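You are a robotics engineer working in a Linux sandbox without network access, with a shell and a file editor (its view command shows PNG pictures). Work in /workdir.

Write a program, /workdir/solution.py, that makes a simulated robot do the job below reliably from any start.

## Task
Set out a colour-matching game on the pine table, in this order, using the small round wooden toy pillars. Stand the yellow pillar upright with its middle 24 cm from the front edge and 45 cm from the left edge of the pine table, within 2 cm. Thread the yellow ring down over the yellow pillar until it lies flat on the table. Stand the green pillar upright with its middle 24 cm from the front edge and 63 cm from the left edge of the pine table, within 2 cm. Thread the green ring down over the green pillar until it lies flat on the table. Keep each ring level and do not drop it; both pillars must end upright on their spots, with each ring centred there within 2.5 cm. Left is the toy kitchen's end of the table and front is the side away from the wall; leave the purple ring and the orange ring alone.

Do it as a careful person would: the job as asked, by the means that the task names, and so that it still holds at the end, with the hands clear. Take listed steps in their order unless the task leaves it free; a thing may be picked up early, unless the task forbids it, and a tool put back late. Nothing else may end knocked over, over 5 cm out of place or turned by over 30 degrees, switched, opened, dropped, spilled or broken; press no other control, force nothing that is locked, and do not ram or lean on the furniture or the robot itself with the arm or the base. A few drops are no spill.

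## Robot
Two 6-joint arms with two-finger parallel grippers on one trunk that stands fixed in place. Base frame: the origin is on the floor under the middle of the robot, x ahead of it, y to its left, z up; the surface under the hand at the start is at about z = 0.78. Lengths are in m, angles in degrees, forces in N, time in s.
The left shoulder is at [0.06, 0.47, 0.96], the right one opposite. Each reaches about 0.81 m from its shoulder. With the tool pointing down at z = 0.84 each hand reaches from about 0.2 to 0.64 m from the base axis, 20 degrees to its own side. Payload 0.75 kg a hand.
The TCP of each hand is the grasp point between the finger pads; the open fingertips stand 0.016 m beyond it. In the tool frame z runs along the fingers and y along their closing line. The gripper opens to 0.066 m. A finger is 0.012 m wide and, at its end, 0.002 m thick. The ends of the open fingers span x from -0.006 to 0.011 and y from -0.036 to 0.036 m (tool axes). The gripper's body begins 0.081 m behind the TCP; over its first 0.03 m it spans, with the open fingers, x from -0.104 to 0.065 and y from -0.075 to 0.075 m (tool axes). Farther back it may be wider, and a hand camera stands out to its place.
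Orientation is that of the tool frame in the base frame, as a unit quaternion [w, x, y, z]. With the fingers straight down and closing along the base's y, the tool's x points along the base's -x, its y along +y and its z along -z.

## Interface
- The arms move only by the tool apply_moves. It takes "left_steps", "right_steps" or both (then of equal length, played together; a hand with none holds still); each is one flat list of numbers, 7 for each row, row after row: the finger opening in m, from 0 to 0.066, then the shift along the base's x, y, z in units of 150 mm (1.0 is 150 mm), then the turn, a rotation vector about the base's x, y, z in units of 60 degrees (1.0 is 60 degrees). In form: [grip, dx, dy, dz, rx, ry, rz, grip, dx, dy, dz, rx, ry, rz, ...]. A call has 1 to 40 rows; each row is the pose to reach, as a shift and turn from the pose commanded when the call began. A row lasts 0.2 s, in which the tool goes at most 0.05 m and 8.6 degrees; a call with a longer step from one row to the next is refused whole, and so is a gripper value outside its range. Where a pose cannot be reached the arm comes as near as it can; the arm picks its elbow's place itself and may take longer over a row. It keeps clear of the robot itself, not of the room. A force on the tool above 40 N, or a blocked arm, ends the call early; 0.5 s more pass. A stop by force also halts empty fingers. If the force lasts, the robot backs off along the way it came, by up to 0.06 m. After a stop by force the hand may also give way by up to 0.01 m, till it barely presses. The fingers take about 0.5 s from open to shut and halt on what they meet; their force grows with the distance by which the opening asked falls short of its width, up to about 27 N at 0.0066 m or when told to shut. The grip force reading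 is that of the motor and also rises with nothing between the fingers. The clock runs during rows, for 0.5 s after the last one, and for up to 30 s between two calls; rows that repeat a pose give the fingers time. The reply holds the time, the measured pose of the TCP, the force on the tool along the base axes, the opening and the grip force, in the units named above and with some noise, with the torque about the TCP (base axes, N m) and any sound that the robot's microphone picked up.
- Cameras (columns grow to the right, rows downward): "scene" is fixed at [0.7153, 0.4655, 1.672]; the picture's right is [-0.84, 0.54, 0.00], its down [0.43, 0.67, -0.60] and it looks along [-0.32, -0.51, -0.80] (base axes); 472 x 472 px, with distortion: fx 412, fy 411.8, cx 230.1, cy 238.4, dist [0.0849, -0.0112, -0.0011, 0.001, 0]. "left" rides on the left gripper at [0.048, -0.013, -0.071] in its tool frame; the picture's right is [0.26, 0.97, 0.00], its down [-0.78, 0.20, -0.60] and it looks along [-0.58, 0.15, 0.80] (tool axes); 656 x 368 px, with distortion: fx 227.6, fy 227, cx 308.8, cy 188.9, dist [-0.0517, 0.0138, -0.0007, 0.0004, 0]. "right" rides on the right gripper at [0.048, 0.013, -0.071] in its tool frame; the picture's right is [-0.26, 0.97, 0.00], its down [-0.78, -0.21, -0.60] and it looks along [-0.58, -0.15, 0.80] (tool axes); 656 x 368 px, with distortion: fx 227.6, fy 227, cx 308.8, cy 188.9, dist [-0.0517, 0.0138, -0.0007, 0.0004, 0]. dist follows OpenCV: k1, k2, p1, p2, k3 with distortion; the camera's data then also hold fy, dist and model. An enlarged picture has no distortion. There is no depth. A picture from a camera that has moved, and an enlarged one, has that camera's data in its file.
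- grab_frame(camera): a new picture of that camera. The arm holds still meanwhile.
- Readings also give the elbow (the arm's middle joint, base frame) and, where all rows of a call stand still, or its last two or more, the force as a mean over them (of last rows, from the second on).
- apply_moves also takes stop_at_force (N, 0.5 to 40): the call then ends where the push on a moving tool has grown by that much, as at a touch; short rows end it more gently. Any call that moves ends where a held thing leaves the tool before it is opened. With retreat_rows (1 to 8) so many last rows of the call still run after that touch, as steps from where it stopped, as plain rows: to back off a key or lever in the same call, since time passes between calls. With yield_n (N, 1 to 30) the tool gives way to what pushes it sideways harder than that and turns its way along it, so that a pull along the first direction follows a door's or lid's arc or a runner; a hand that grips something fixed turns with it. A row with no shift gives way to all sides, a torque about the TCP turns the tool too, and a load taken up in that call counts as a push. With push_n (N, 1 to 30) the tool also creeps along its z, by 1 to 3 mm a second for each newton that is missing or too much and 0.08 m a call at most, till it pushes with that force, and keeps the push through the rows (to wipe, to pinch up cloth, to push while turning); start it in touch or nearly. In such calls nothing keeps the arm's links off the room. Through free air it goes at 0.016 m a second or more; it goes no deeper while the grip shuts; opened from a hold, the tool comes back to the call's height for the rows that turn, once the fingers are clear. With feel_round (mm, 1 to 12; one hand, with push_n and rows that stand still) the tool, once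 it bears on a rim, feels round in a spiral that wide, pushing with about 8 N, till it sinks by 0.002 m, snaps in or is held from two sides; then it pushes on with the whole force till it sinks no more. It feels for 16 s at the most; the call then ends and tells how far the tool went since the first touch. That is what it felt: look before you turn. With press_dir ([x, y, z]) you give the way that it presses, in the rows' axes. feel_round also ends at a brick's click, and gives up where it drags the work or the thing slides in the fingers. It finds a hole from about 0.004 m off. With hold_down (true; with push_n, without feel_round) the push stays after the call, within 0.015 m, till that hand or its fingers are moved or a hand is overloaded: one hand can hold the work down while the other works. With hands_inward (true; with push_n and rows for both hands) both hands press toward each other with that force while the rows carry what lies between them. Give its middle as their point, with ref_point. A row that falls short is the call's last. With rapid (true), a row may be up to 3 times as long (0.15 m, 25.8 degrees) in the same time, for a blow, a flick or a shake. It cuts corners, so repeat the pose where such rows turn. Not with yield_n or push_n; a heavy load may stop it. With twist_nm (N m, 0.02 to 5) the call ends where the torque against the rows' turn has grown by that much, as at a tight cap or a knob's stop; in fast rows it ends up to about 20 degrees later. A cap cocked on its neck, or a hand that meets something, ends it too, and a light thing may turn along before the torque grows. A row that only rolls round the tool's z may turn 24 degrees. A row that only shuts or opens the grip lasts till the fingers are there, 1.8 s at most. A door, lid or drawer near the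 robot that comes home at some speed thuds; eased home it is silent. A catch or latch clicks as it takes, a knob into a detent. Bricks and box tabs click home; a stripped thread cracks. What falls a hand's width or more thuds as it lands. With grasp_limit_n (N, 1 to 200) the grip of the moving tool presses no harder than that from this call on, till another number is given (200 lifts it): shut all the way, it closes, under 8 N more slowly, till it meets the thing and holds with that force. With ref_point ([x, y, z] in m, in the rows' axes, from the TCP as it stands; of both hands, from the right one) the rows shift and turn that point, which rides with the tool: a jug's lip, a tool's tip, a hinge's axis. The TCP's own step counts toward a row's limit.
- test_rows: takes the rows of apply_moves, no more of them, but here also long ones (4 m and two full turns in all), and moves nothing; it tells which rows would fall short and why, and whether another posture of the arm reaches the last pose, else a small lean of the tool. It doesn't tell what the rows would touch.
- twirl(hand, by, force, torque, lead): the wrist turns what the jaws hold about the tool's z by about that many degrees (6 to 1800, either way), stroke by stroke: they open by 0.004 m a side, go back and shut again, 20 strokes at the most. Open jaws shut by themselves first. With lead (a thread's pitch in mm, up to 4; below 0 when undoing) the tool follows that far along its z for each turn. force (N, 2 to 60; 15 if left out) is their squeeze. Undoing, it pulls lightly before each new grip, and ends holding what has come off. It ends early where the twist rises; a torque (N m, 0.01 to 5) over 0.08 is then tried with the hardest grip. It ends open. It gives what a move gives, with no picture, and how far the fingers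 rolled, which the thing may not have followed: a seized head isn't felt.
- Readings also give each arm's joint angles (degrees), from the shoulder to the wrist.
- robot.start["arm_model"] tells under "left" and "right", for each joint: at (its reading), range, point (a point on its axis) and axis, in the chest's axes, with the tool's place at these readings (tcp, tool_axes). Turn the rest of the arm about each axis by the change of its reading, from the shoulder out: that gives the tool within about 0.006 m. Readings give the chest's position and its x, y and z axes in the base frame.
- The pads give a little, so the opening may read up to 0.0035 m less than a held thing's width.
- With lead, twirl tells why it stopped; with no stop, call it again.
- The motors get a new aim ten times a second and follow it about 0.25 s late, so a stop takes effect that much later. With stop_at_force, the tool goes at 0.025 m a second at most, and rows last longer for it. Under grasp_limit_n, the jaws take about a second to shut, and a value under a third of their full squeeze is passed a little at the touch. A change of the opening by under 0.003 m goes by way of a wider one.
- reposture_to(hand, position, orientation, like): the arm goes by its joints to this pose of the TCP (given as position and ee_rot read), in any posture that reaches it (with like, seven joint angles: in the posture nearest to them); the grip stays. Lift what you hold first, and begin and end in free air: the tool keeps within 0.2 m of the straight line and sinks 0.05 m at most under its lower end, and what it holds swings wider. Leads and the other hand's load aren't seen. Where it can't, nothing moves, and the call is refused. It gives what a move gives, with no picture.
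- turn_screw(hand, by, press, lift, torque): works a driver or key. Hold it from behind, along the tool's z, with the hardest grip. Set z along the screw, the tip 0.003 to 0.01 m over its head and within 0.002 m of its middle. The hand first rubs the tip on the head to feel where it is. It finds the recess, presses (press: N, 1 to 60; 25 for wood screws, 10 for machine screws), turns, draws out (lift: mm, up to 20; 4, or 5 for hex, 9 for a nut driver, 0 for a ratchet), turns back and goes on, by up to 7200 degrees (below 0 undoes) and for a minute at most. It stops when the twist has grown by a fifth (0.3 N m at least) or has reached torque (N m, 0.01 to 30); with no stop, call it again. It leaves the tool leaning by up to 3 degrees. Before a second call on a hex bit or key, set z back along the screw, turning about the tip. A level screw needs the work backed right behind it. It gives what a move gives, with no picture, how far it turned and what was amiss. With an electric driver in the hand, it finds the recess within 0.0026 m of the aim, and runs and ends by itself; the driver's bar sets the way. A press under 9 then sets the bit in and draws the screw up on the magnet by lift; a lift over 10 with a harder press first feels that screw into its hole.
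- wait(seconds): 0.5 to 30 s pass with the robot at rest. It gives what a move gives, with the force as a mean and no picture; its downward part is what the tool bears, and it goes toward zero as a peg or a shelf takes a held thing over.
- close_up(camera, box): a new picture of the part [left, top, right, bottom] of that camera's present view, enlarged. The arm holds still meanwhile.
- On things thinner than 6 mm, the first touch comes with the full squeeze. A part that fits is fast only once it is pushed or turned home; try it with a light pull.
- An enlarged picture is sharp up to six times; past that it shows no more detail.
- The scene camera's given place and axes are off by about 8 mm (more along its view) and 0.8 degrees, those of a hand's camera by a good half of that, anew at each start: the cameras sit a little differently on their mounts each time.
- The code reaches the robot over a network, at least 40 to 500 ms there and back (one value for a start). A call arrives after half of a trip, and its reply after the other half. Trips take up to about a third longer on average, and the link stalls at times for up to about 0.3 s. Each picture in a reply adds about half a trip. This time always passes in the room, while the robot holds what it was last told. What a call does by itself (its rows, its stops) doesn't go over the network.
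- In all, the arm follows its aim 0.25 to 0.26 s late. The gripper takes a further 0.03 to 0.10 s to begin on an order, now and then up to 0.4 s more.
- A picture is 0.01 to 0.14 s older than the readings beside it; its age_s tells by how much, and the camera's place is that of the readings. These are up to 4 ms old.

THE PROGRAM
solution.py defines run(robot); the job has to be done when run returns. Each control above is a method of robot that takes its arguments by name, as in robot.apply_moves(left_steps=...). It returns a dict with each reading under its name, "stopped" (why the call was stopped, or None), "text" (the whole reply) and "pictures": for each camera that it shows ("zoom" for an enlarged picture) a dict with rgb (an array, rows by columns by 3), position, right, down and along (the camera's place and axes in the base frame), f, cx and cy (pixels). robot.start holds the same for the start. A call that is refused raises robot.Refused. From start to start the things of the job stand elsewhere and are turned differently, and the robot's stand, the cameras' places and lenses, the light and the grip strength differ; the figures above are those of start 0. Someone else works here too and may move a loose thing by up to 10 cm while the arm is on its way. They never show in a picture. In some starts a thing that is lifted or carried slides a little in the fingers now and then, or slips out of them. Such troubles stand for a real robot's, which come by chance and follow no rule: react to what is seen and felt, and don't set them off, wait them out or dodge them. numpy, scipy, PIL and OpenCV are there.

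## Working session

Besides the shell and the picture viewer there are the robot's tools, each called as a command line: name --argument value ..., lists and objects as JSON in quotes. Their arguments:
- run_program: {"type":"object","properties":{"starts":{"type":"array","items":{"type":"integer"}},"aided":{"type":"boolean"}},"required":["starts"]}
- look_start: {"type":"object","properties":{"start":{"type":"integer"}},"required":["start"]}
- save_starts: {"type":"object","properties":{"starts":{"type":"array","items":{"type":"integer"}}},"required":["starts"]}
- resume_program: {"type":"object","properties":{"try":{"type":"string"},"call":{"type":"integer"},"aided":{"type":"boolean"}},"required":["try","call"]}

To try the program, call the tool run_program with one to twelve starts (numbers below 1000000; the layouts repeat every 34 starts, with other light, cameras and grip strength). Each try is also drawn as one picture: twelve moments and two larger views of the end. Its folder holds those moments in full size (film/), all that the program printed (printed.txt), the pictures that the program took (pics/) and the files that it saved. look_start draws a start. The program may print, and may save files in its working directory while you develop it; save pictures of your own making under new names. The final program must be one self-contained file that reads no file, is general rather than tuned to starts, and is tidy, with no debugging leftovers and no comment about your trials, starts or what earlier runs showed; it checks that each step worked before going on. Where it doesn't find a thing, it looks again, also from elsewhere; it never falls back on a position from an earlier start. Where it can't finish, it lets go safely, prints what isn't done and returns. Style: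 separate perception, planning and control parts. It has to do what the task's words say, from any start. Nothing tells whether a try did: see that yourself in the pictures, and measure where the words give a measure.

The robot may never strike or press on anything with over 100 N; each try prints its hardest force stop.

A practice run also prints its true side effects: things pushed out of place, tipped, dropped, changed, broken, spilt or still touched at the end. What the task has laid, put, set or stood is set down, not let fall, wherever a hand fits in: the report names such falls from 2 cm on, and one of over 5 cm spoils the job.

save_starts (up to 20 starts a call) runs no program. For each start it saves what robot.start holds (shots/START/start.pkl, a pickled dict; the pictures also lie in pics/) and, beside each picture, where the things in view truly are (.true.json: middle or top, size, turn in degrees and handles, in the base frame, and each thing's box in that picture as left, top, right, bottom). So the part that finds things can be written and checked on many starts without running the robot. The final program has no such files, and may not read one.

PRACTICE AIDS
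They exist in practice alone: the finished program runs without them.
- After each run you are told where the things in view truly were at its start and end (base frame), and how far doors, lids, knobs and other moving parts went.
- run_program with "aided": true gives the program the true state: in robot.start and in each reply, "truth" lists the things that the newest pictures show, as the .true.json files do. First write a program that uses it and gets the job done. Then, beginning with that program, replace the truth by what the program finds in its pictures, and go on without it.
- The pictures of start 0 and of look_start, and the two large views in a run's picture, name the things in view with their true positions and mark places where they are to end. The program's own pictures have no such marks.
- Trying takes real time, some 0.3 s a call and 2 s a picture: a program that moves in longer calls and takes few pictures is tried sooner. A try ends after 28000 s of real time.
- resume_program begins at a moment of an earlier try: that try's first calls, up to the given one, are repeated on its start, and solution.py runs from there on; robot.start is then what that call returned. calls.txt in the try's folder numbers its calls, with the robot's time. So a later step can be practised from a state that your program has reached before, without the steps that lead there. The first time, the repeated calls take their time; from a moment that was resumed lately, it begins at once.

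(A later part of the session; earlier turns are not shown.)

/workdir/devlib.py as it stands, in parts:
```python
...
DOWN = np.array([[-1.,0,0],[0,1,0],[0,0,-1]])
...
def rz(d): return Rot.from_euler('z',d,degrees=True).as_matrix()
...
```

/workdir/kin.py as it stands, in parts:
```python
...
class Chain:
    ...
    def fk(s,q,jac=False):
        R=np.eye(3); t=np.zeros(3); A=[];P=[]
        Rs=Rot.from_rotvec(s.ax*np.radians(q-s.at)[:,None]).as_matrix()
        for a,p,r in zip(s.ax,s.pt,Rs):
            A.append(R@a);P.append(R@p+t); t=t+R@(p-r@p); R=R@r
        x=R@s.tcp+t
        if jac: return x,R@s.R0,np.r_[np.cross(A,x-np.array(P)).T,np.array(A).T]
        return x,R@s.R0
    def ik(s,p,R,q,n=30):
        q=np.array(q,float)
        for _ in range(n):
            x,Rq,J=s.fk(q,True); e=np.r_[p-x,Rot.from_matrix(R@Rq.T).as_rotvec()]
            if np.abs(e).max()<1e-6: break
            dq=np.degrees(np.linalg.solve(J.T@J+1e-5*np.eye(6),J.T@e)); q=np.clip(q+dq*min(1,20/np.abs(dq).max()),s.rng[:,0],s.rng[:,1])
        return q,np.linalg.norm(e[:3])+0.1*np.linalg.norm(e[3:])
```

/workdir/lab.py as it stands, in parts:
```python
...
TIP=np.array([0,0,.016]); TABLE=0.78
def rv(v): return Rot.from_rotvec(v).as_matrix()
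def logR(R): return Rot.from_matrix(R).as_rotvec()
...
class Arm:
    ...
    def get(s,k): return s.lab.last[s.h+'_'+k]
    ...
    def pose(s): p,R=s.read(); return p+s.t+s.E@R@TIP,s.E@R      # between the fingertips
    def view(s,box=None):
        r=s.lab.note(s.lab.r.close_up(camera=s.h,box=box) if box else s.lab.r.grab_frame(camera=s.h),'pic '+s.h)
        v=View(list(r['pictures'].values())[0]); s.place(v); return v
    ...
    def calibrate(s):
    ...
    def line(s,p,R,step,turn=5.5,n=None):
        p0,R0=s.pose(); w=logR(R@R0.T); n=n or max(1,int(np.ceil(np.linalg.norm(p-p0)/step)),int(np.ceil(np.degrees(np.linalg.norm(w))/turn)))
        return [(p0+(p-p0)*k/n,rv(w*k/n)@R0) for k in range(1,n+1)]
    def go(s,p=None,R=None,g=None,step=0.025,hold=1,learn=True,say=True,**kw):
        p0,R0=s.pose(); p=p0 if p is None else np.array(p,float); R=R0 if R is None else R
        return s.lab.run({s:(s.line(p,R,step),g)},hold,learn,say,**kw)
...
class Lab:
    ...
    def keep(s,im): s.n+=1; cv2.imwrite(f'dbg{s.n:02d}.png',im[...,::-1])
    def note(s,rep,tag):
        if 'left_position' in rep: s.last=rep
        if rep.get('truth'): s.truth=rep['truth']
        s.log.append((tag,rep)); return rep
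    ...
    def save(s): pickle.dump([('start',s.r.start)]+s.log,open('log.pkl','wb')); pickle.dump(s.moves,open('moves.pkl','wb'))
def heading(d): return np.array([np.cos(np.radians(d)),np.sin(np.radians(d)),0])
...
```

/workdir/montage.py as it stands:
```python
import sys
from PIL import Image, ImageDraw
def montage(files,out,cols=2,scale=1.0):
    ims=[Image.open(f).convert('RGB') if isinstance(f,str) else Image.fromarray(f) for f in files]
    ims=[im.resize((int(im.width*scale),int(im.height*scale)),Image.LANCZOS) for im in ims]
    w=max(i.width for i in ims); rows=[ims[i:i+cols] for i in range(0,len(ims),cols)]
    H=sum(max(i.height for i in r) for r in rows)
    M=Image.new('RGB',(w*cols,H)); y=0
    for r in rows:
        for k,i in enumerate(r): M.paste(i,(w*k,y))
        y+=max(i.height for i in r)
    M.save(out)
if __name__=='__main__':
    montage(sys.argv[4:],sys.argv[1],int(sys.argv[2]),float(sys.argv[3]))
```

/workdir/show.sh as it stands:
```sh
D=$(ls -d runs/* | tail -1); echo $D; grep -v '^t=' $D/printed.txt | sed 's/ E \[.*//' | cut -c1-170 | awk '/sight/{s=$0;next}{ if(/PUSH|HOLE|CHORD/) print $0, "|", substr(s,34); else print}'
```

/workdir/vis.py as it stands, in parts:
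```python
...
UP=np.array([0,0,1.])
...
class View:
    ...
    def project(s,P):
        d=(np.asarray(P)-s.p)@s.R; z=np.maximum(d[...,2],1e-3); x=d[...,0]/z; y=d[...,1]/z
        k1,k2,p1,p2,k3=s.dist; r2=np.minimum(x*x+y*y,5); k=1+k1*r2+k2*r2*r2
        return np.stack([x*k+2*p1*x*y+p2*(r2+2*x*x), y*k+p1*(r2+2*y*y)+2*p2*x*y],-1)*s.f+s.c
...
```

run_program --starts '[0]' --aided true

```text
start 0: the program ran to its end; ended at 187 s after 119 calls; force stops 0; side effects: none; picture: runs/009_start0/film.png
truly, at the start (base frame, m): toy pillar middle [0.379, 0.08, 0.81], turned 107.0 degrees; pine table top [0.47, -0.245, 0.78], turned -90.0 degrees; stacking ring middle [0.391, 0.235, 0.793], turned 44.0 degrees; toy pillar middle [0.396, 0.027, 0.81], turned -36.0 degrees; stacking ring middle [0.368, -0.092, 0.793], turned 45.0 degrees; letter block X middle [0.486, -0.35, 0.799], turned -90.0 degrees; letter block V middle [0.555, -0.333, 0.799], turned -90.0 degrees; letter block W middle [0.386, -0.43, 0.799], turned -90.0 degrees; board book middle [0.646, -0.3, 0.788], turned -90.0 degrees; letter block Y middle [0.506, -0.43, 0.799], turned -90.0 degrees
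truly, at the end (base frame, m): toy pillar middle [0.379, 0.08, 0.81], turned 107.0 degrees; pine table top [0.47, -0.245, 0.78], turned -90.0 degrees; stacking ring middle [0.411, 0.235, 0.793], turned 42.0 degrees; toy pillar middle [0.396, 0.027, 0.81], turned -36.0 degrees; stacking ring middle [0.474, -0.082, 0.793], turned 58.0 degrees; letter block X middle [0.486, -0.35, 0.799], turned -90.0 degrees; letter block V middle [0.555, -0.333, 0.799], turned -90.0 degrees; board book middle [0.646, -0.3, 0.788], turned -90.0 degrees; letter block W middle [0.386, -0.43, 0.799], turned -90.0 degrees; letter block Y middle [0.506, -0.43, 0.799], turned -90.0 degrees; letter block I middle [0.779, -0.105, 0.803], turned -92.0 degrees; letter block E middle [0.779, -0.047, 0.803], turned -95.0 degrees; letter block M middle [0.779, -0.159, 0.803], turned -90.0 degrees; letter block A middle [0.779, 0.014, 0.803], turned -87.0 degrees; toy car middle [0.679, 0.46, 0.802], turned -60.0 degrees; letter block R middle [0.779, -0.218, 0.803], turned -96.0 degrees
ight [ 0.4635 -0.0835  0.793 ] axis [-0.2  0. ] e 0.16 n 155 E [ 1.3 -0.9  0. ] t [ 0.      0.     -1.1082]
  sight [ 0.4656 -0.084   0.7929] axis [ 0.1 -0. ] e 0.11 n 134 E [ 1.3 -0.9  0. ] t [ 0.      0.     -1.1082]
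CHORD 0.098 0.04 180 15 200 open tip r 41.1 side -0.9 z 5.4 w 0.0659 gf 0.0
  sight [ 0.4819 -0.0821  0.767 ] axis [4.4 2.7] e 0.40 n 40 E [ 1.3 -0.9  0. ] t [ 0.      0.     -1.1082]
  CHORD closed tip r 57.6 side 1.2 z 31.4 w 0.0 gf 20.2 TRUE ([0.474, -0.082, 0.793], 0, 58.0)
  sight [0.3935 0.2368 0.793 ] axis [2.  1.6] e 0.20 n 200 E [ 1.6 -2.   0. ] t [ 0.      0.     -1.2255]
  sight [0.3942 0.2359 0.793 ] axis [-0.1 -0.5] e 0.28 n 197 E [ 1.1 -1.8  0. ] t [ 0.      0.     -0.7767]
  sight [0.3941 0.2352 0.7929] axis [0.1 0.1] e 0.26 n 202 E [ 1.1 -1.8  0. ] t [ 0.      0.     -0.7767]
CHORD 0.07 0.035 180 0 200 open tip r 35.8 side -1.9 z 4.4 w 0.0659 gf 0.0
  sight [0.3948 0.237  0.793 ] axis [-0.1  0.2] e 0.27 n 176 E [ 1.1 -1.8  0. ] t [ 0.      0.     -0.7767]
  CHORD closed tip r 36.1 side 0.4 z 4.5 w 0.0452 gf 27.5 TRUE ([0.392, 0.237, 0.793], 0, 43.0)
  sight [0.3941 0.2344 0.8071] axis [-0.4  0.5] e 0.34 n 179 E [ 1.1 -1.8  0. ] t [ 0.      0.     -0.7767]
  CHORD waited tip r 36.3 side 0.1 z 4.6 w 0.0449 gf 27.4 TRUE ([0.391, 0.234, 0.807], 0, 43.0)
  sight [0.391  0.2377 0.793 ] axis [0.1 0.5] e 0.22 n 206 E [ 1.6 -1.9 -0. ] t [ 0.     0.    -1.407]
  sight [0.3913 0.2374 0.793 ] axis [ 0.1 -0.5] e 0.28 n 202 E [ 1.1 -2.   0. ] t [ 0.      0.     -1.1323]
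  sight [0.3913 0.2369 0.7926] axis [-0.   0.1] e 0.30 n 195 E [ 1.1 -2.   0. ] t [ 0.      0.     -1.1323]
CHORD 0.07 0.038 180 0 200 open tip r 37.5 side -0.5 z 5.6 w 0.0659 gf 0.0
  sight [0.3661 0.2378 0.8392] axis [-20.7 -20.5] e 0.67 n 10 E [ 1.1 -2.   0. ] t [ 0.      0.     -1.1323]
  CHORD closed tip r 12.8 side 0.6 z -41.1 w 0.0 gf 18.3 TRUE ([0.402, 0.236, 0.793], 0, 43.0)
  sight [0.4041 0.2373 0.793 ] axis [-0.   0.5] e 0.20 n 200 E [ 1.6 -2.   0. ] t [ 0.      0.     -1.4578]
  sight [0.4044 0.2373 0.793 ] axis [-0.  -0.5] e 0.30 n 187 E [ 1.1 -2.   0. ] t [ 0.      0.     -0.9263]
  sight [0.4044 0.2365 0.793 ] axis [-0.1  0. ] e 0.27 n 200 E [ 1.1 -2.   0. ] t [ 0.      0.     -0.9263]
CHORD 0.07 0.041 180 0 200 open tip r 41.0 side -0.5 z 4.8 w 0.0655 gf 0.0
  sight [0.4149 0.2308 0.7629] axis [ 9.4 -0.2] e 0.60 n 25 E [ 1.1 -2.   0. ] t [ 0.      0.     -0.9263]
  CHORD closed tip r 51.2 side -6.5 z 35.1 w 0.0 gf 21.4 TRUE ([0.411, 0.235, 0.793], 0, 42.0)
```

```bash
cd /workdir; bash show.sh
```

```text
runs/009_start0
left mount [ 2.2884  0.4776  2.3523 -2.8138  3.754  11.427 ] 0.060750390497615284 67
right mount [-5.668   1.7059  5.6092 -5.7547 -6.7472  7.3832] 0.044578497498565295 72
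CHORD 0.098 0.04 180 0 200 open tip r 46.2 side -0.9 z 4.5 w 0.0659 gf 0.0 |  axis [-0.2 -0.1] e 0.24 n 165
  CHORD closed tip r 41.1 side 9.4 z 16.7 w 0.0 gf 21.3 TRUE ([0.39, -0.094, 0.793], 0, 43.0) |  axis [-3.8  0.2] e 0.58 n 21
CHORD 0.098 0.04 188 0 200 open tip r 42.9 side -0.6 z 4.8 w 0.0655 gf 0.1 |  axis [0.  0.1] e 0.16 n 153
  CHORD closed tip r 42.1 side 12.7 z 1.6 w 0.0 gf 21.4 TRUE ([0.414, -0.092, 0.793], 0, 25.0) |  axis [-4.  -8.5] e 0.77 n 15
CHORD 0.098 0.04 196 0 200 open tip r 43.4 side 0.3 z 4.6 w 0.0659 gf 0.0 |  axis [-0.   0.1] e 0.16 n 141
  CHORD closed tip r 38.2 side 13.6 z -0.0 w 0.0 gf 18.1 TRUE ([0.436, -0.088, 0.793], 0, 36.0) |  axis [1.2 2.2] e 0.42 n 18
CHORD 0.098 0.04 204 -8 200 open tip r 48.7 side 0.7 z 3.4 w 0.0659 gf 0.1 |  axis [-0.1 -0.1] e 0.24 n 140
  CHORD closed tip r 43.3 side 10.5 z 9.5 w 0.0 gf 20.6 TRUE ([0.457, -0.078, 0.793], 0, 51.0) |  axis [-1.  10.5] e 1.02 n 6
CHORD 0.098 0.04 180 15 200 open tip r 41.1 side -0.9 z 5.4 w 0.0659 gf 0.0 |  axis [ 0.1 -0. ] e 0.11 n 134
  CHORD closed tip r 57.6 side 1.2 z 31.4 w 0.0 gf 20.2 TRUE ([0.474, -0.082, 0.793], 0, 58.0) |  axis [4.4 2.7] e 0.40 n 40
CHORD 0.07 0.035 180 0 200 open tip r 35.8 side -1.9 z 4.4 w 0.0659 gf 0.0 | is [0.1 0.1] e 0.26 n 202
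  CHORD closed tip r 36.1 side 0.4 z 4.5 w 0.0452 gf 27.5 TRUE ([0.392, 0.237, 0.793], 0, 43.0) | is [-0.1  0.2] e 0.27 n 176
  CHORD waited tip r 36.3 side 0.1 z 4.6 w 0.0449 gf 27.4 TRUE ([0.391, 0.234, 0.807], 0, 43.0) | is [-0.4  0.5] e 0.34 n 179
CHORD 0.07 0.038 180 0 200 open tip r 37.5 side -0.5 z 5.6 w 0.0659 gf 0.0 | is [-0.   0.1] e 0.30 n 195
  CHORD closed tip r 12.8 side 0.6 z -41.1 w 0.0 gf 18.3 TRUE ([0.402, 0.236, 0.793], 0, 43.0) | is [-20.7 -20.5] e 0.67 n 10
CHORD 0.07 0.041 180 0 200 open tip r 41.0 side -0.5 z 4.8 w 0.0655 gf 0.0 | is [-0.1  0. ] e 0.27 n 200
  CHORD closed tip r 51.2 side -6.5 z 35.1 w 0.0 gf 21.4 TRUE ([0.411, 0.235, 0.793], 0, 42.0) | is [ 9.4 -0.2] e 0.60 n 25
```

```bash
cd /workdir; cat > t7.py <<'EOF'
from lab import *
d=pickle.load(open('shots/0/start.pkl','rb'))
def fork_R(u,tau,sg=1):
    t=np.radians(tau); z=-(np.sin(t)*u+np.cos(t)*UP); x=sg*(np.cos(t)*u-np.sin(t)*UP); return np.array([x,np.cross(z,x),z]).T
def solve(ch,tip,R):
    p=tip-R@TIP; q=ch.at; p0,R0=ch.fk(q); w=logR(R@R0.T)
    for k in np.linspace(0.1,1,10): q,e=ch.ik(p0+(p-p0)*k,rv(w*k)@R0,q,8)
    return q if e<1e-3 else None
for h,hds in (('left',(90,100,110,120,130)),('right',(-90,-80,-70,-60,-50))):
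    ch=Chain(d,h)
    for tau in (25,35,45):
        for hd in hds:
            u=heading(hd); Q=[solve(ch,np.array([x,y,z])+u*0.042,fork_R(u,tau)) for x in (0.36,0.48) for y in (-.01,-.11) for z in (0.785,0.855)]
            ok=[q for q in Q if q is not None]
            print(h,tau,hd,len(ok),np.min(ok,0).round(0),np.max(ok,0).round(0))
EOF
python3 t7.py
```

```text
left 25 90 6 [ 40.  29.  60.  17.  35. -63.] [ 56.  51.  93.  29.  60. -42.]
left 25 100 8 [ 41.  26.  11.  12.  29. -52.] [ 58.  70.  96.  24.  77. -28.]
left 25 110 8 [ 43.  25.  32.   5.  25. -38.] [ 61.  64.  99.  17.  65. -12.]
left 25 120 8 [ 46.  24.  37.  -2.  23. -21.] [ 63.  62. 100.  10.  61.   5.]
left 25 130 8 [ 49.  25.  37. -11.  24.  -2.] [66. 61. 99.  1. 61. 23.]
left 35 90 8 [ 37.  27.  34.  27.  30. -88.] [ 54.  66. 100.  53.  62. -53.]
left 35 100 8 [ 39.  24.  47.  24.  21. -80.] [ 57.  59. 104.  56.  51. -40.]
left 35 110 8 [ 42.  22.  55.  12.  12. -64.] [ 60.  56. 107.  51.  44. -19.]
left 35 120 8 [ 45.  21.  58.  -6.   6. -38.] [ 64.  54. 108.  27.  39.   9.]
left 35 130 8 [ 48.  22.  58. -44.   9.  -5.] [ 67.  54. 108.   3.  39.  52.]
left 45 90 8 [  34.   26.   50.   43.   28. -117.] [ 52.  62. 105.  82.  50. -68.]
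left 45 100 8 [  37.   23.   61.   41.   18. -124.] [ 56.  56. 110.  98.  38. -61.]
left 45 110 8 [  40.   21.   68.   34.    8. -139.] [ 60.  53. 114. 125.  28. -41.]
left 45 120 8 [ 44.  20.  71. -86. -11. -98.] [ 64.  51. 115.  87.  21.  84.]
left 45 130 8 [  48.   21.   71. -140.   -2.  -10.] [ 68.  51. 115.   9.  20. 149.]
right 25 -90 8 [ 28.  16.  65.  23.  32. -86.] [ 47.  48. 114.  40.  59. -58.]
right 25 -80 8 [ 27.  19.  56.  24.  38. -94.] [ 46.  53. 109.  38.  67. -70.]
right 25 -70 8 [  27.   22.   44.   25.   45. -101.] [ 44.  58. 104.  35.  76. -79.]
right 25 -60 8 [  27.   26.   22.   25.   52. -107.] [ 43.  67.  98.  32.  91. -84.]
right 25 -50 6 [  27.   29.   48.   24.   59. -113.] [ 43.  57.  91.  29.  87. -96.]
right 35 -90 8 [  25.   15.   74.   37.   29. -113.] [ 44.  47. 119.  65.  51. -75.]
right 35 -80 8 [  24.   19.   64.   37.   38. -114.] [ 42.  52. 113.  56.  61. -82.]
right 35 -70 8 [  23.   23.   51.   36.   47. -116.] [ 40.  58. 106.  50.  72. -87.]
right 35 -60 8 [  23.   27.   29.   35.   56. -119.] [ 40.  67.  98.  44.  87. -89.]
right 35 -50 6 [  24.   32.   45.   33.   64. -122.] [  39.   61.   90.   39.   91. -103.]
right 45 -90 8 [  22.   16.   80.   54.   32. -135.] [ 42.  47. 122.  85.  51. -91.]
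right 45 -80 8 [  20.   21.   69.   51.   41. -131.] [ 39.  52. 115.  71.  61. -94.]
right 45 -70 8 [  20.   25.   55.   47.   50. -129.] [ 37.  59. 107.  62.  72. -96.]
right 45 -60 8 [  20.   30.   32.   45.   60. -129.] [ 36.  70.  98.  54.  86. -95.]
right 45 -50 6 [  21.   35.   40.   42.   70. -129.] [  36.   66.   88.   49.   96. -110.]
```

```bash
cd /workdir; cat > solution.py <<'EOF'
import sys
sys.path.insert(0,'/workdir')
from lab import *
def fork_R(u,tau):
    t=np.radians(tau); z=-(np.sin(t)*u+np.cos(t)*UP); x=np.cos(t)*u-np.sin(t)*UP; return np.array([x,np.cross(z,x),z]).T
def run(robot):
    L=Lab(robot); l,r=L.arms['left'],L.arms['right']
    try:
        l.go([0.38,0.25,0.92],DOWN); r.go([0.36,-0.15,0.95],DOWN)
        r.go([0.38,0.0,0.93],fork_R(heading(-90),62)); 
        for R,ax in ((DOWN,0),(rz(-80)@DOWN,1)):
            l.go([0.38,0.25,0.92],R); v=r.view([170,130,490,365]); p,R=l.pose(); im=v.rgb.copy()
            for a in np.arange(-.12,.121,.02):
                for z in np.arange(-.2,.021,.02):
                    P=np.array([0,0,z]); P[ax]=a
                    cv2.circle(im,tuple(int(round(x)) for x in v.project(p+R@(P-TIP))),2 if abs(a)<1e-6 or abs(z)<1e-6 or abs(z+.1)<1e-6 else 1,(255,0,255) if a<0.001 else (0,255,255),-1)
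            L.keep(im)
        r.go([0.42,-0.2,0.95],DOWN); l.go([0.42,0.2,0.95],DOWN)
        c=np.array([0.48,-0.06,0.90])
        for hl,tl,hr,tr in ((120,25,-75,45),(120,30,-75,45),(120,30,-75,40),(120,25,-90,45),(120,20,-75,45),(120,35,-75,35)):
            args={}
            for a,h,t in ((l,hl,tl),(r,hr,tr)):
                R=fork_R(heading(h),t); p=c+heading(h)*0.04-R@TIP; p0,R0=a.cmd
                args[a.h+'_steps']=[float(x) for x in np.r_[.066,(p+heading(h)*0.06-p0)/.15,np.degrees(logR(R@R0.T))/60,.066,(p-p0)/.15,np.degrees(logR(R@R0.T))/60]]
            rep=robot.test_rows(**args); print(hl,tl,hr,tr,rep['text'][:400])
        print(rep.keys())
    finally: L.save()
EOF
```

```text
(no output)
```

run_program --starts '[0]' --aided true

```text
start 0: the program ran to its end; ended at 25 s after 15 calls; force stops 0; side effects: none; picture: runs/010_start0/film.png
truly, at the start (base frame, m): toy pillar middle [0.379, 0.08, 0.81], turned 107.0 degrees; pine table top [0.47, -0.245, 0.78], turned -90.0 degrees; stacking ring middle [0.391, 0.235, 0.793], turned 44.0 degrees; toy pillar middle [0.396, 0.027, 0.81], turned -36.0 degrees; stacking ring middle [0.368, -0.092, 0.793], turned 45.0 degrees; letter block X middle [0.486, -0.35, 0.799], turned -90.0 degrees; letter block V middle [0.555, -0.333, 0.799], turned -90.0 degrees; letter block W middle [0.386, -0.43, 0.799], turned -90.0 degrees; board book middle [0.646, -0.3, 0.788], turned -90.0 degrees; letter block Y middle [0.506, -0.43, 0.799], turned -90.0 degrees
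truly, at the end (base frame, m): toy pillar middle [0.379, 0.08, 0.81], turned 107.0 degrees; pine table top [0.47, -0.245, 0.78], turned -90.0 degrees; stacking ring middle [0.391, 0.235, 0.793], turned 44.0 degrees; toy pillar middle [0.396, 0.027, 0.81], turned -36.0 degrees; stacking ring middle [0.368, -0.092, 0.793], turned 45.0 degrees; letter block X middle [0.486, -0.35, 0.799], turned -90.0 degrees; letter block V middle [0.555, -0.333, 0.799], turned -90.0 degrees; letter block W middle [0.386, -0.43, 0.799], turned -90.0 degrees; letter block Y middle [0.506, -0.43, 0.799], turned -90.0 degrees; board book middle [0.646, -0.3, 0.788], turned -90.0 degrees; toy van middle [0.741, 0.341, 0.802], turned -110.0 degrees; letter block R middle [0.779, -0.218, 0.803], turned -96.0 degrees; letter block M middle [0.779, -0.159, 0.803], turned -90.0 degrees; toy car middle [0.679, 0.46, 0.802], turned -60.0 degrees; letter block I middle [0.779, -0.105, 0.803], turned -92.0 degrees; board book middle [0.426, -0.56, 0.788], turned -84.0 degrees
t=2.5 left to [0.38 0.25 0.92] err [-0.1  1.4 -0.5] rot [ 0.1  0.3 -0.2] w 0.0659 gf 0.0 F [-1.3, 1.6, -5.3] q [ 34.  10. 102.   0.  69.  34.]
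t=4.5 right to [ 0.36 -0.15  0.95] err [1.6 1.8 2. ] rot [0.2 0.1 0.2] w 0.0659 gf 0.3 F [2.4, 3.3, -1.6] q [47. 17. 84.  0. 78. 46.]
t=9.8 right to [0.38 0.   0.93] err [-0.4  1.5 -1.8] rot [-0.2  1.6  0.8] w 0.0659 gf 0.1 F [6.5, 5.8, -1.4] q [  41.   26.   99.   85.   43. -111.]
t=11.2 left to [0.38 0.25 0.92] err [ 0.1 -1.4  0.8] rot [-0.2 -0.2  0.3] w 0.0659 gf 0.0 F [-1.5, 1.1, -4.2] q [ 35.  10. 102.   0.  68.  35.]
t=15.5 left to [0.38 0.25 0.92] err [-1.4  0.4 -1.4] rot [ 0.1  1.9 -0. ] w 0.0659 gf 0.0 F [-4.0, 3.9, -5.7] q [ 34.  11. 101.   1.  70. -46.]
t=20.9 right to [ 0.42 -0.2   0.95] err [-2.3  5.   6.7] rot [1.6 0.1 1.3] w 0.0659 gf 0.0 F [6.3, 4.7, 3.1] q [37. 19. 81.  1. 79. 35.]
t=25.0 left to [0.42 0.2  0.95] err [ 4.4 -3.6  6.4] rot [-0.8 -1.9 -0.1] w 0.0659 gf 0.1 F [-1.9, 1.4, -1.1] q [37. 19. 81. -1. 78. 37.]
120 25 -75 45 every row is in reach
120 30 -75 45 every row is in reach
120 30 -75 40 every row is in reach
120 25 -90 45 every row is in reach
120 20 -75 45 every row is in reach
120 35 -75 35 every row is in reach
dict_keys(['stopped', 'text', 'every row is in reach', 'truth', 'pictures'])
```

```bash
cd /workdir; D=$(ls -d runs/* | tail -1); python3 montage.py view/m.png 2 1.2 $D/dbg01.png $D/dbg02.png
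```

```text
(no output)
```

View /workdir/view/m.png

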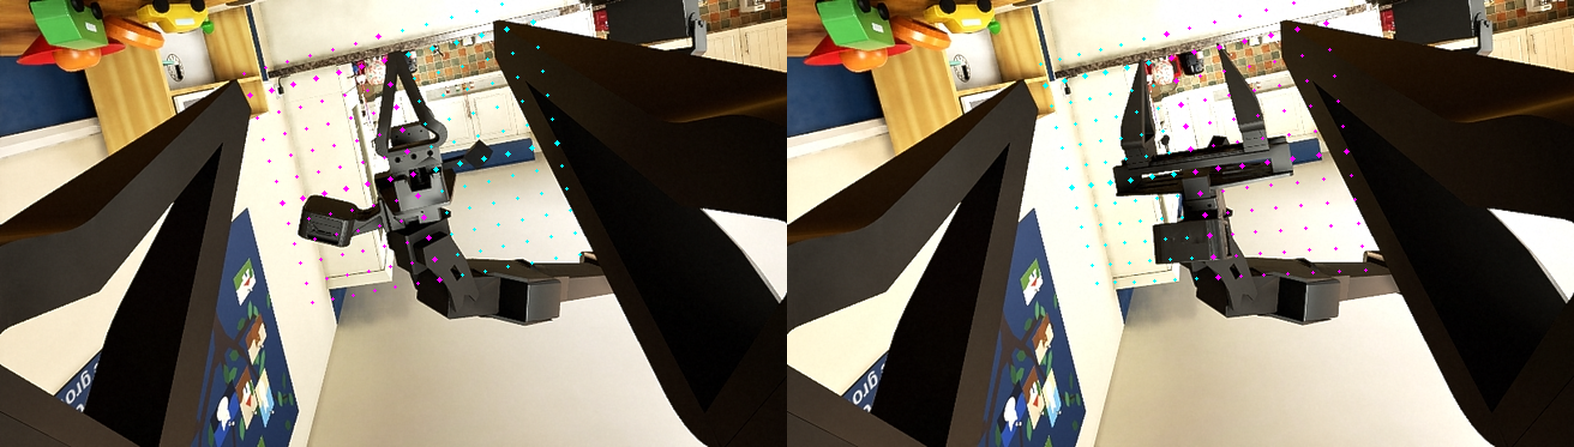

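```bash
cd /workdir; cat > solution.py <<'EOF'
import sys
sys.path.insert(0,'/workdir')
from lab import *
def fork_R(u,tau):
    t=np.radians(tau); z=-(np.sin(t)*u+np.cos(t)*UP); x=np.cos(t)*u-np.sin(t)*UP; return np.array([x,np.cross(z,x),z]).T
def run(robot):
    L=Lab(robot); l,r=L.arms['left'],L.arms['right']
    def both(pl,Rl,pr,Rr):
        n=max(len(l.line(np.array(pl),Rl,0.03)),len(r.line(np.array(pr),Rr,0.03)))
        L.run({l:(l.line(np.array(pl),Rl,0,n=n),None),r:(r.line(np.array(pr),Rr,0,n=n),None)},say=False); l.view(); r.view()
    try:
        both([0.40,0.22,1.06],DOWN,[0.40,-0.12,1.06],DOWN)
        l.calibrate(); r.calibrate()
        both([0.28,0.36,1.07],rz(10)@DOWN,[0.28,-0.12,1.06],DOWN)
        both([0.36,0.42,1.06],rz(-60)@DOWN,[0.33,-0.15,1.06],rz(50)@DOWN)
        rings=[t for t in L.truth if t['name']=='stacking ring' and t['tilt']==0]
        L.note(robot.grab_frame(camera='scene'),'pic scene'); seen={}
        for tag,rep in [('s',robot.start)]+L.log:
            for t in rep.get('truth') or []:
                if t['name']=='stacking ring' and t['tilt']==0: seen[t['size'][0]]=np.array(t['centre'])
        y,g=seen[0.07],seen[0.098]
        for (hl,tl,hr,tr,z) in ((180,0,180,0,0.10),(130,0,230,0,0.07),(115,28,-80,30,0.07),(200,15,160,15,0.08)):
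            try: both(y+heading(hl)*0.03+UP*z,fork_R(heading(hl),tl),g+heading(hr)*0.04+UP*z,fork_R(heading(hr),tr))
            except RuntimeError as e: print(e)
        P=sorted([t['centre'] for t in L.truth if t['name']=='toy pillar'],key=lambda c:c[1])
        both([0.38,0.3,0.95],DOWN,[0.38,-0.22,0.95],DOWN)
        if len(P)==2:
            both(np.array(P[1])+[0,0,0.06],rz(-40)@DOWN,[0.40,-0.25,0.95],DOWN)
            both([0.40,0.38,0.95],DOWN,np.array(P[0])+[0,0,0.06],rz(40)@DOWN)
    finally: L.save()
EOF
```

```text
(no output)
```

run_program --starts '[4,9,10,18,21,25,32,13]' --aided true

```text
start 4: the program ran to its end; ended at 53 s after 33 calls; force stops 0; side effects: none; picture: runs/011_start4/film.png
truly, at the start (base frame, m): toy pillar middle [0.353, 0.044, 0.81], turned -158.0 degrees; pine table top [0.47, -0.295, 0.78], turned -90.0 degrees; stacking ring middle [0.317, 0.257, 0.793], turned 90.0 degrees; toy pillar middle [0.34, -0.031, 0.81], turned 39.0 degrees; stacking ring middle [0.28, -0.136, 0.793], turned -96.0 degrees; letter block X middle [0.447, -0.4, 0.799], turned -90.0 degrees
truly, at the end (base frame, m): toy pillar middle [0.353, 0.044, 0.81], turned -158.0 degrees; pine table top [0.47, -0.295, 0.78], turned -90.0 degrees; stacking ring middle [0.317, 0.257, 0.793], turned 90.0 degrees; toy pillar middle [0.34, -0.031, 0.81], turned 39.0 degrees; stacking ring middle [0.28, -0.136, 0.793], turned -96.0 degrees; toy car middle [0.679, 0.41, 0.802], turned -60.0 degrees; stacking ring middle [0.739, 0.395, 0.813], turned -79.0 degrees; toy van middle [0.741, 0.291, 0.802], turned -110.0 degrees; letter block X middle [0.447, -0.4, 0.799], turned -90.0 degrees; letter block V middle [0.516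, -0.383, 0.799], turned -90.0 degrees; board book middle [0.607, -0.35, 0.788], turned -90.0 degrees; letter block A middle [0.779, -0.036, 0.803], turned -87.0 degrees
left mount [ 3.9581  1.55   -2.3357 10.061   0.9549 -2.2025] 0.057537653040794876 66
right mount [-3.2611  0.8397  7.5038  0.5685 -2.7283 -1.4551] 0.031386382713317895 70

start 9: the program ran to its end; ended at 40 s after 33 calls; force stops 0; side effects: none; picture: runs/011_start9/film.png
truly, at the start (base frame, m): toy pillar middle [0.36, 0.069, 0.81], turned 94.0 degrees; pine table top [0.47, -0.245, 0.78], turned -90.0 degrees; stacking ring middle [0.35, 0.222, 0.793], turned -109.0 degrees; toy pillar middle [0.365, 0.015, 0.81], turned -134.0 degrees; stacking ring middle [0.306, -0.166, 0.793], turned -47.0 degrees; letter block X middle [0.453, -0.35, 0.799], turned -90.0 degrees; letter block V middle [0.522, -0.333, 0.799], turned -90.0 degrees; letter block W middle [0.353, -0.43, 0.799], turned -90.0 degrees; board book middle [0.613, -0.3, 0.788], turned -90.0 degrees; letter block Y middle [0.473, -0.43, 0.799], turned -90.0 degrees
truly, at the end (base frame, m): toy pillar middle [0.36, 0.069, 0.81], turned 94.0 degrees; pine table top [0.47, -0.245, 0.78], turned -90.0 degrees; stacking ring middle [0.35, 0.222, 0.793], turned -109.0 degrees; toy pillar middle [0.365, 0.015, 0.81], turned -134.0 degrees; stacking ring middle [0.306, -0.166, 0.793], turned -47.0 degrees; toy car middle [0.679, 0.46, 0.802], turned -60.0 degrees; stacking ring middle [0.739, 0.445, 0.813], turned -79.0 degrees; toy van middle [0.741, 0.341, 0.802], turned -110.0 degrees; letter block X middle [0.453, -0.35, 0.799], turned -90.0 degrees; letter block V middle [0.522, -0.333,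 0.799], turned -90.0 degrees; board book middle [0.613, -0.3, 0.788], turned -90.0 degrees; letter block A middle [0.779, 0.014, 0.803], turned -87.0 degrees; letter block E middle [0.779, -0.047, 0.803], turned -95.0 degrees; letter block I middle [0.779, -0.106, 0.803], turned -92.0 degrees; letter block W middle [0.353, -0.43, 0.799], turned -90.0 degrees
left mount [ 0.1963  3.6855 -1.2207  6.9441  0.1617 -5.3618] 0.0733968215563488 66
right mount [ 2.2286 -2.1841 -2.4016 -0.7285  1.3093 -4.0182] 0.04954108726631428 63

start 10: the program ran to its end; ended at 39 s after 33 calls; force stops 0; side effects: none; picture: runs/011_start10/film.png
truly, at the start (base frame, m): toy pillar middle [0.383, 0.074, 0.81], turned -11.0 degrees; pine table top [0.47, -0.295, 0.78], turned -90.0 degrees; stacking ring middle [0.326, 0.186, 0.793], turned 41.0 degrees; toy pillar middle [0.369, -0.023, 0.81], turned -70.0 degrees; stacking ring middle [0.331, -0.198, 0.793], turned -147.0 degrees; letter block X middle [0.465, -0.4, 0.799], turned -90.0 degrees; letter block V middle [0.535, -0.383, 0.799], turned -90.0 degrees; letter block W middle [0.365, -0.48, 0.799], turned -90.0 degrees; board book middle [0.625, -0.35, 0.788], turned -90.0 degrees; letter block Y middle [0.485, -0.48, 0.799], turned -90.0 degrees
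truly, at the end (base frame, m): toy pillar middle [0.383, 0.074, 0.81], turned -11.0 degrees; pine table top [0.47, -0.295, 0.78], turned -90.0 degrees; stacking ring middle [0.326, 0.186, 0.793], turned 41.0 degrees; toy pillar middle [0.369, -0.023, 0.81], turned -70.0 degrees; stacking ring middle [0.331, -0.198, 0.793], turned -147.0 degrees; toy car middle [0.679, 0.41, 0.802], turned -60.0 degrees; stacking ring middle [0.739, 0.395, 0.813], turned -79.0 degrees; toy van middle [0.741, 0.291, 0.802], turned -110.0 degrees; letter block X middle [0.465, -0.4, 0.799], turned -90.0 degrees; letter block V middle [0.535, -0.383, 0.799], turned -90.0 degrees; letter block A middle [0.779, -0.036, 0.803], turned -87.0 degrees; letter block E middle [0.779, -0.097, 0.803], turned -95.0 degrees; board book middle [0.625, -0.35, 0.788], turned -90.0 degrees; letter block I middle [0.779, -0.156, 0.803], turned -92.0 degrees
left mount [ 5.921  -5.1541 -7.35   -1.5615 -2.7794 -2.8471] 0.13064475359708216 54
right mount [  3.1062   1.5576   0.9697 -10.9109  10.5629   1.775 ] 0.15511068866296937 64

start 18: the program ran to its end; ended at 42 s after 33 calls; force stops 0; side effects: none; picture: runs/011_start18/film.png
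truly, at the start (base frame, m): toy pillar middle [0.328, 0.138, 0.81], turned -23.0 degrees; pine table top [0.42, -0.245, 0.78], turned -90.0 degrees; stacking ring middle [0.256, 0.267, 0.793], turned 77.0 degrees; toy pillar middle [0.324, 0.002, 0.81], turned -43.0 degrees; stacking ring middle [0.387, -0.243, 0.793], turned 59.0 degrees; letter block X middle [0.428, -0.35, 0.799], turned -90.0 degrees; letter block V middle [0.498, -0.333, 0.799], turned -90.0 degrees; board book middle [0.588, -0.3, 0.788], turned -90.0 degrees; letter block W middle [0.328, -0.43, 0.799], turned -90.0 degrees; letter block Y middle [0.448, -0.43, 0.799], turned -90.0 degrees; letter block I middle [0.729, -0.105, 0.803], turned -92.0 degrees; letter block E middle [0.729, -0.047, 0.803], turned -95.0 degrees; letter block M middle [0.729, -0.159, 0.803], turned -90.0 degrees; toy van middle [0.691, 0.341, 0.802], turned -110.0 degrees; letter block A middle [0.729, 0.014, 0.803], turned -87.0 degrees; toy car middle [0.629, 0.46, 0.802], turned -60.0 degrees
truly, at the end (base frame, m): toy pillar middle [0.328, 0.138, 0.81], turned -23.0 degrees; pine table top [0.42, -0.245, 0.78], turned -90.0 degrees; stacking ring middle [0.256, 0.267, 0.793], turned 77.0 degrees; toy pillar middle [0.324, 0.002, 0.81], turned -43.0 degrees; stacking ring middle [0.387, -0.243, 0.793], turned 59.0 degrees; toy car middle [0.629, 0.46, 0.802], turned -60.0 degrees; stacking ring middle [0.689, 0.446, 0.813], turned -79.0 degrees; toy van middle [0.691, 0.341, 0.802], turned -110.0 degrees; letter block X middle [0.428, -0.35, 0.799], turned -90.0 degrees; letter block V middle [0.498, -0.333, 0.799], turned -90.0 degrees; board book middle [0.588, -0.3, 0.788], turned -90.0 degrees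; letter block A middle [0.729, 0.014, 0.803], turned -87.0 degrees; letter block E middle [0.729, -0.047, 0.803], turned -95.0 degrees; letter block I middle [0.729, -0.105, 0.803], turned -92.0 degrees; toy pumpkin middle [0.798, 0.462, 0.819], turned -90.0 degrees; letter block W middle [0.328, -0.43, 0.799], turned -90.0 degrees
left mount [ 4.3977  0.9279 -3.5146  4.4317  3.0432 -8.8663] 0.1705057073949423 65
right mount [ 0.8026  0.9648  1.3597  1.8593  0.863  -7.1686] 0.11650775655505667 66

start 21: the program ran to its end; ended at 52 s after 33 calls; force stops 0; side effects: none; picture: runs/011_start21/film.png
truly, at the start (base frame, m): toy pillar middle [0.325, 0.081, 0.81], turned 167.0 degrees; pine table top [0.42, -0.295, 0.78], turned -90.0 degrees; stacking ring middle [0.244, 0.179, 0.793], turned -9.0 degrees; toy pillar middle [0.329, -0.011, 0.81], turned -50.0 degrees; stacking ring middle [0.288, -0.259, 0.793], turned -12.0 degrees; letter block X middle [0.438, -0.4, 0.799], turned -90.0 degrees
truly, at the end (base frame, m): toy pillar middle [0.325, 0.081, 0.81], turned 167.0 degrees; pine table top [0.42, -0.295, 0.78], turned -90.0 degrees; stacking ring middle [0.244, 0.179, 0.793], turned -9.0 degrees; toy pillar middle [0.329, -0.011, 0.81], turned -50.0 degrees; stacking ring middle [0.288, -0.259, 0.793], turned -12.0 degrees; toy car middle [0.629, 0.41, 0.802], turned -60.0 degrees; stacking ring middle [0.689, 0.395, 0.813], turned -79.0 degrees; toy van middle [0.691, 0.291, 0.802], turned -110.0 degrees; letter block A middle [0.729, -0.036, 0.803], turned -87.0 degrees; letter block X middle [0.438, -0.4, 0.799], turned -90.0 degrees; letter block E middle [0.729, -0.097, 0.803], turned -95.0 degrees; toy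 pumpkin middle [0.798, 0.412, 0.819], turned -90.0 degrees; letter block V middle [0.508, -0.383, 0.799], turned -90.0 degrees; letter block I middle [0.729, -0.156, 0.803], turned -92.0 degrees; toy bowl middle [0.8, 0.41, 0.801], turned -90.0 degrees; board book middle [0.598, -0.35, 0.788], turned -90.0 degrees
left mount [ 8.1933 -0.6719  1.3428  9.4029 -0.3651  0.8514] 0.3923414005465842 64
right mount [-1.4219 -4.0732  4.4508  1.9941  0.9546 -6.8543] 0.02608648434999127 67

start 25: the program ran to its end; ended at 48 s after 33 calls; force stops 0; side effects: none; picture: runs/011_start25/film.png
truly, at the start (base frame, m): toy pillar middle [0.329, 0.091, 0.81], turned 60.0 degrees; pine table top [0.42, -0.245, 0.78], turned -90.0 degrees; stacking ring middle [0.391, 0.228, 0.793], turned -42.0 degrees; toy pillar middle [0.321, 0.014, 0.81], turned 123.0 degrees; stacking ring middle [0.239, -0.132, 0.793], turned 81.0 degrees; letter block X middle [0.435, -0.35, 0.799], turned -90.0 degrees; letter block V middle [0.504, -0.333, 0.799], turned -90.0 degrees; letter block W middle [0.335, -0.43, 0.799], turned -90.0 degrees
truly, at the end (base frame, m): toy pillar middle [0.329, 0.091, 0.81], turned 60.0 degrees; pine table top [0.42, -0.245, 0.78], turned -90.0 degrees; stacking ring middle [0.391, 0.228, 0.793], turned -42.0 degrees; toy pillar middle [0.321, 0.014, 0.81], turned 123.0 degrees; stacking ring middle [0.239, -0.132, 0.793], turned 81.0 degrees; toy car middle [0.629, 0.46, 0.802], turned -60.0 degrees; stacking ring middle [0.689, 0.445, 0.813], turned -79.0 degrees; toy van middle [0.691, 0.341, 0.802], turned -110.0 degrees; letter block X middle [0.435, -0.35, 0.799], turned -90.0 degrees; letter block V middle [0.504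, -0.333, 0.799], turned -90.0 degrees; letter block A middle [0.729, 0.014, 0.803], turned -87.0 degrees; letter block E middle [0.729, -0.047, 0.803], turned -95.0 degrees; board book middle [0.595, -0.3, 0.788], turned -90.0 degrees; toy pumpkin middle [0.798, 0.462, 0.819], turned -90.0 degrees; letter block I middle [0.729, -0.106, 0.803], turned -92.0 degrees; toy bowl middle [0.8, 0.46, 0.801], turned -90.0 degrees
left mount [10.6583 -7.3666 -1.4616 -3.1927 -4.2338  2.3833] 0.03523310001074706 56
right mount [-3.9281 -3.5928  8.8967 -3.1625 -0.7744 -0.8174] 0.02726703847294397 68

start 32: the program crashed; ended at 45 s after 30 calls; force stops 0; side effects: none; picture: runs/011_start32/film.png
truly, at the start (base frame, m): toy pillar middle [0.361, 0.176, 0.81], turned 51.0 degrees; pine table top [0.47, -0.195, 0.78], turned -90.0 degrees; stacking ring middle [0.399, 0.432, 0.793], turned -118.0 degrees; toy pillar middle [0.359, 0.044, 0.81], turned -166.0 degrees; stacking ring middle [0.377, -0.206, 0.793], turned 164.0 degrees; letter block X middle [0.477, -0.3, 0.799], turned -90.0 degrees; letter block V middle [0.547, -0.283, 0.799], turned -90.0 degrees; letter block W middle [0.377, -0.38, 0.799], turned -90.0 degrees
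truly, at the end (base frame, m): toy pillar middle [0.361, 0.176, 0.81], turned 51.0 degrees; pine table top [0.47, -0.195, 0.78], turned -90.0 degrees; stacking ring middle [0.399, 0.432, 0.793], turned -118.0 degrees; toy pillar middle [0.359, 0.044, 0.81], turned -166.0 degrees; stacking ring middle [0.377, -0.206, 0.793], turned 164.0 degrees; letter block X middle [0.477, -0.3, 0.799], turned -90.0 degrees; letter block W middle [0.377, -0.38, 0.799], turned -90.0 degrees; letter block V middle [0.547, -0.283, 0.799], turned -90.0 degrees; letter block Y middle [0.497, -0.38, 0.799], turned -90.0 degrees; board book middle [0.637, -0.25, 0.788], turned -90.0 degrees; board book middle [0.417, -0.51, 0.788], turned -84.0 degrees; wax crayon middle [0.6, -0.47, 0.786], turned -87.0 degrees; wax crayon middle [0.59, -0.5, 0.786], turned -92.0 degrees; wax crayon middle [0.58, -0.53, 0.786], turned -83.0 degrees; wax crayon middle [0.57, -0.56, 0.786], turned -87.0 degrees; wax crayon middle [0.56, -0.59, 0.786], turned -87.0 degrees
left mount [-0.2816 -4.726   3.9444 -0.3435  3.0721  1.3857] 0.03838863123842205 63
right mount [ 0.7412  0.2322  0.7429  2.6737 -3.8479 -5.6733] 0.061601538595836114 67
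Traceback (most recent call last):
  File "solution.py", line 29, in run
    both([0.40,0.38,0.95],DOWN,np.array(P[0])+[0,0,0.06],rz(40)@DOWN)
    ~~~~^^^^^^^^^^^^^^^^^^^^^^^^^^^^^^^^^^^^^^^^^^^^^^^^^^^^^^^^^^^^^
  File "solution.py", line 10, in both
    L.run({l:(l.line(np.array(pl),Rl,0,n=n),None),r:(r.line(np.array(pr),Rr,0,n=n),None)},say=False); l.view(); r.view()
    ~~~~~^^^^^^^^^^^^^^^^^^^^^^^^^^^^^^^^^^^^^^^^^^^^^^^^^^^^^^^^^^^^^^^^^^^^^^^^^^^^^^^^^^^^^^^^^^^
  File "/workdir/lab.py", line 97, in run
    a.g=a.g if g is None else g; cmds,qc,dirs=a.plan(poses); cmds+=[cmds[-1]]*hold; p0,R0=a.cmd
                                              ~~~~~~^^^^^^^
  File "/workdir/lab.py", line 65, in plan
    if e>1e-3: raise RuntimeError(f'IK fails {e} {qd}')
               ^^^^^^^^^^^^^^^^^^^^^^^^^^^^^^^^^^^^^^^^
RuntimeError: IK fails 0.0034457666415916056 [ 59.8078  67.5452   9.8272   0.0147 102.6811  19.7616]

start 13: the program ran to its end; ended at 41 s after 33 calls; force stops 0; side effects: none; picture: runs/011_start13/film.png
truly, at the start (base frame, m): toy pillar middle [0.295, 0.106, 0.81], turned 116.0 degrees; pine table top [0.42, -0.245, 0.78], turned -90.0 degrees; stacking ring middle [0.424, 0.214, 0.793], turned -99.0 degrees; toy pillar middle [0.314, -0.003, 0.81], turned 157.0 degrees; stacking ring middle [0.294, -0.189, 0.793], turned 152.0 degrees; letter block X middle [0.397, -0.35, 0.799], turned -90.0 degrees; letter block V middle [0.467, -0.333, 0.799], turned -90.0 degrees; board book middle [0.557, -0.3, 0.788], turned -90.0 degrees; letter block W middle [0.297, -0.43, 0.799], turned -90.0 degrees; letter block Y middle [0.417, -0.43, 0.799], turned -90.0 degrees; letter block I middle [0.729, -0.105, 0.803], turned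 -92.0 degrees; letter block E middle [0.729, -0.047, 0.803], turned -95.0 degrees; letter block M middle [0.729, -0.159, 0.803], turned -90.0 degrees; letter block A middle [0.729, 0.014, 0.803], turned -87.0 degrees; letter block R middle [0.729, -0.218, 0.803], turned -96.0 degrees
truly, at the end (base frame, m): toy pillar middle [0.295, 0.106, 0.81], turned 116.0 degrees; pine table top [0.42, -0.245, 0.78], turned -90.0 degrees; stacking ring middle [0.424, 0.214, 0.793], turned -99.0 degrees; toy pillar middle [0.314, -0.003, 0.81], turned 157.0 degrees; stacking ring middle [0.294, -0.189, 0.793], turned 152.0 degrees; toy car middle [0.629, 0.46, 0.802], turned -60.0 degrees; stacking ring middle [0.689, 0.446, 0.813], turned -79.0 degrees; toy van middle [0.691, 0.341, 0.802], turned -110.0 degrees; letter block X middle [0.397, -0.35, 0.799], turned -90.0 degrees; letter block V middle [0.467, -0.333, 0.799], turned -90.0 degrees; board book middle [0.557, -0.3, 0.788], turned -90.0 degrees; letter block A middle [0.729, 0.014, 0.803], turned -87.0 degrees; letter block E middle [0.729, -0.047, 0.803], turned -95.0 degrees; letter block W middle [0.297, -0.43, 0.799], turned -90.0 degrees; letter block I middle [0.729, -0.105, 0.803], turned -92.0 degrees; toy pumpkin middle [0.798, 0.462, 0.819], turned -90.0 degrees
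left mount [ 0.438  -1.0313  1.5823  0.7159  0.6857  2.902 ] 0.06434521562150923 66
right mount [ 4.0568 -0.1371 -3.2733 -1.4021  2.9196  3.3095] 0.04276363858457276 64
```

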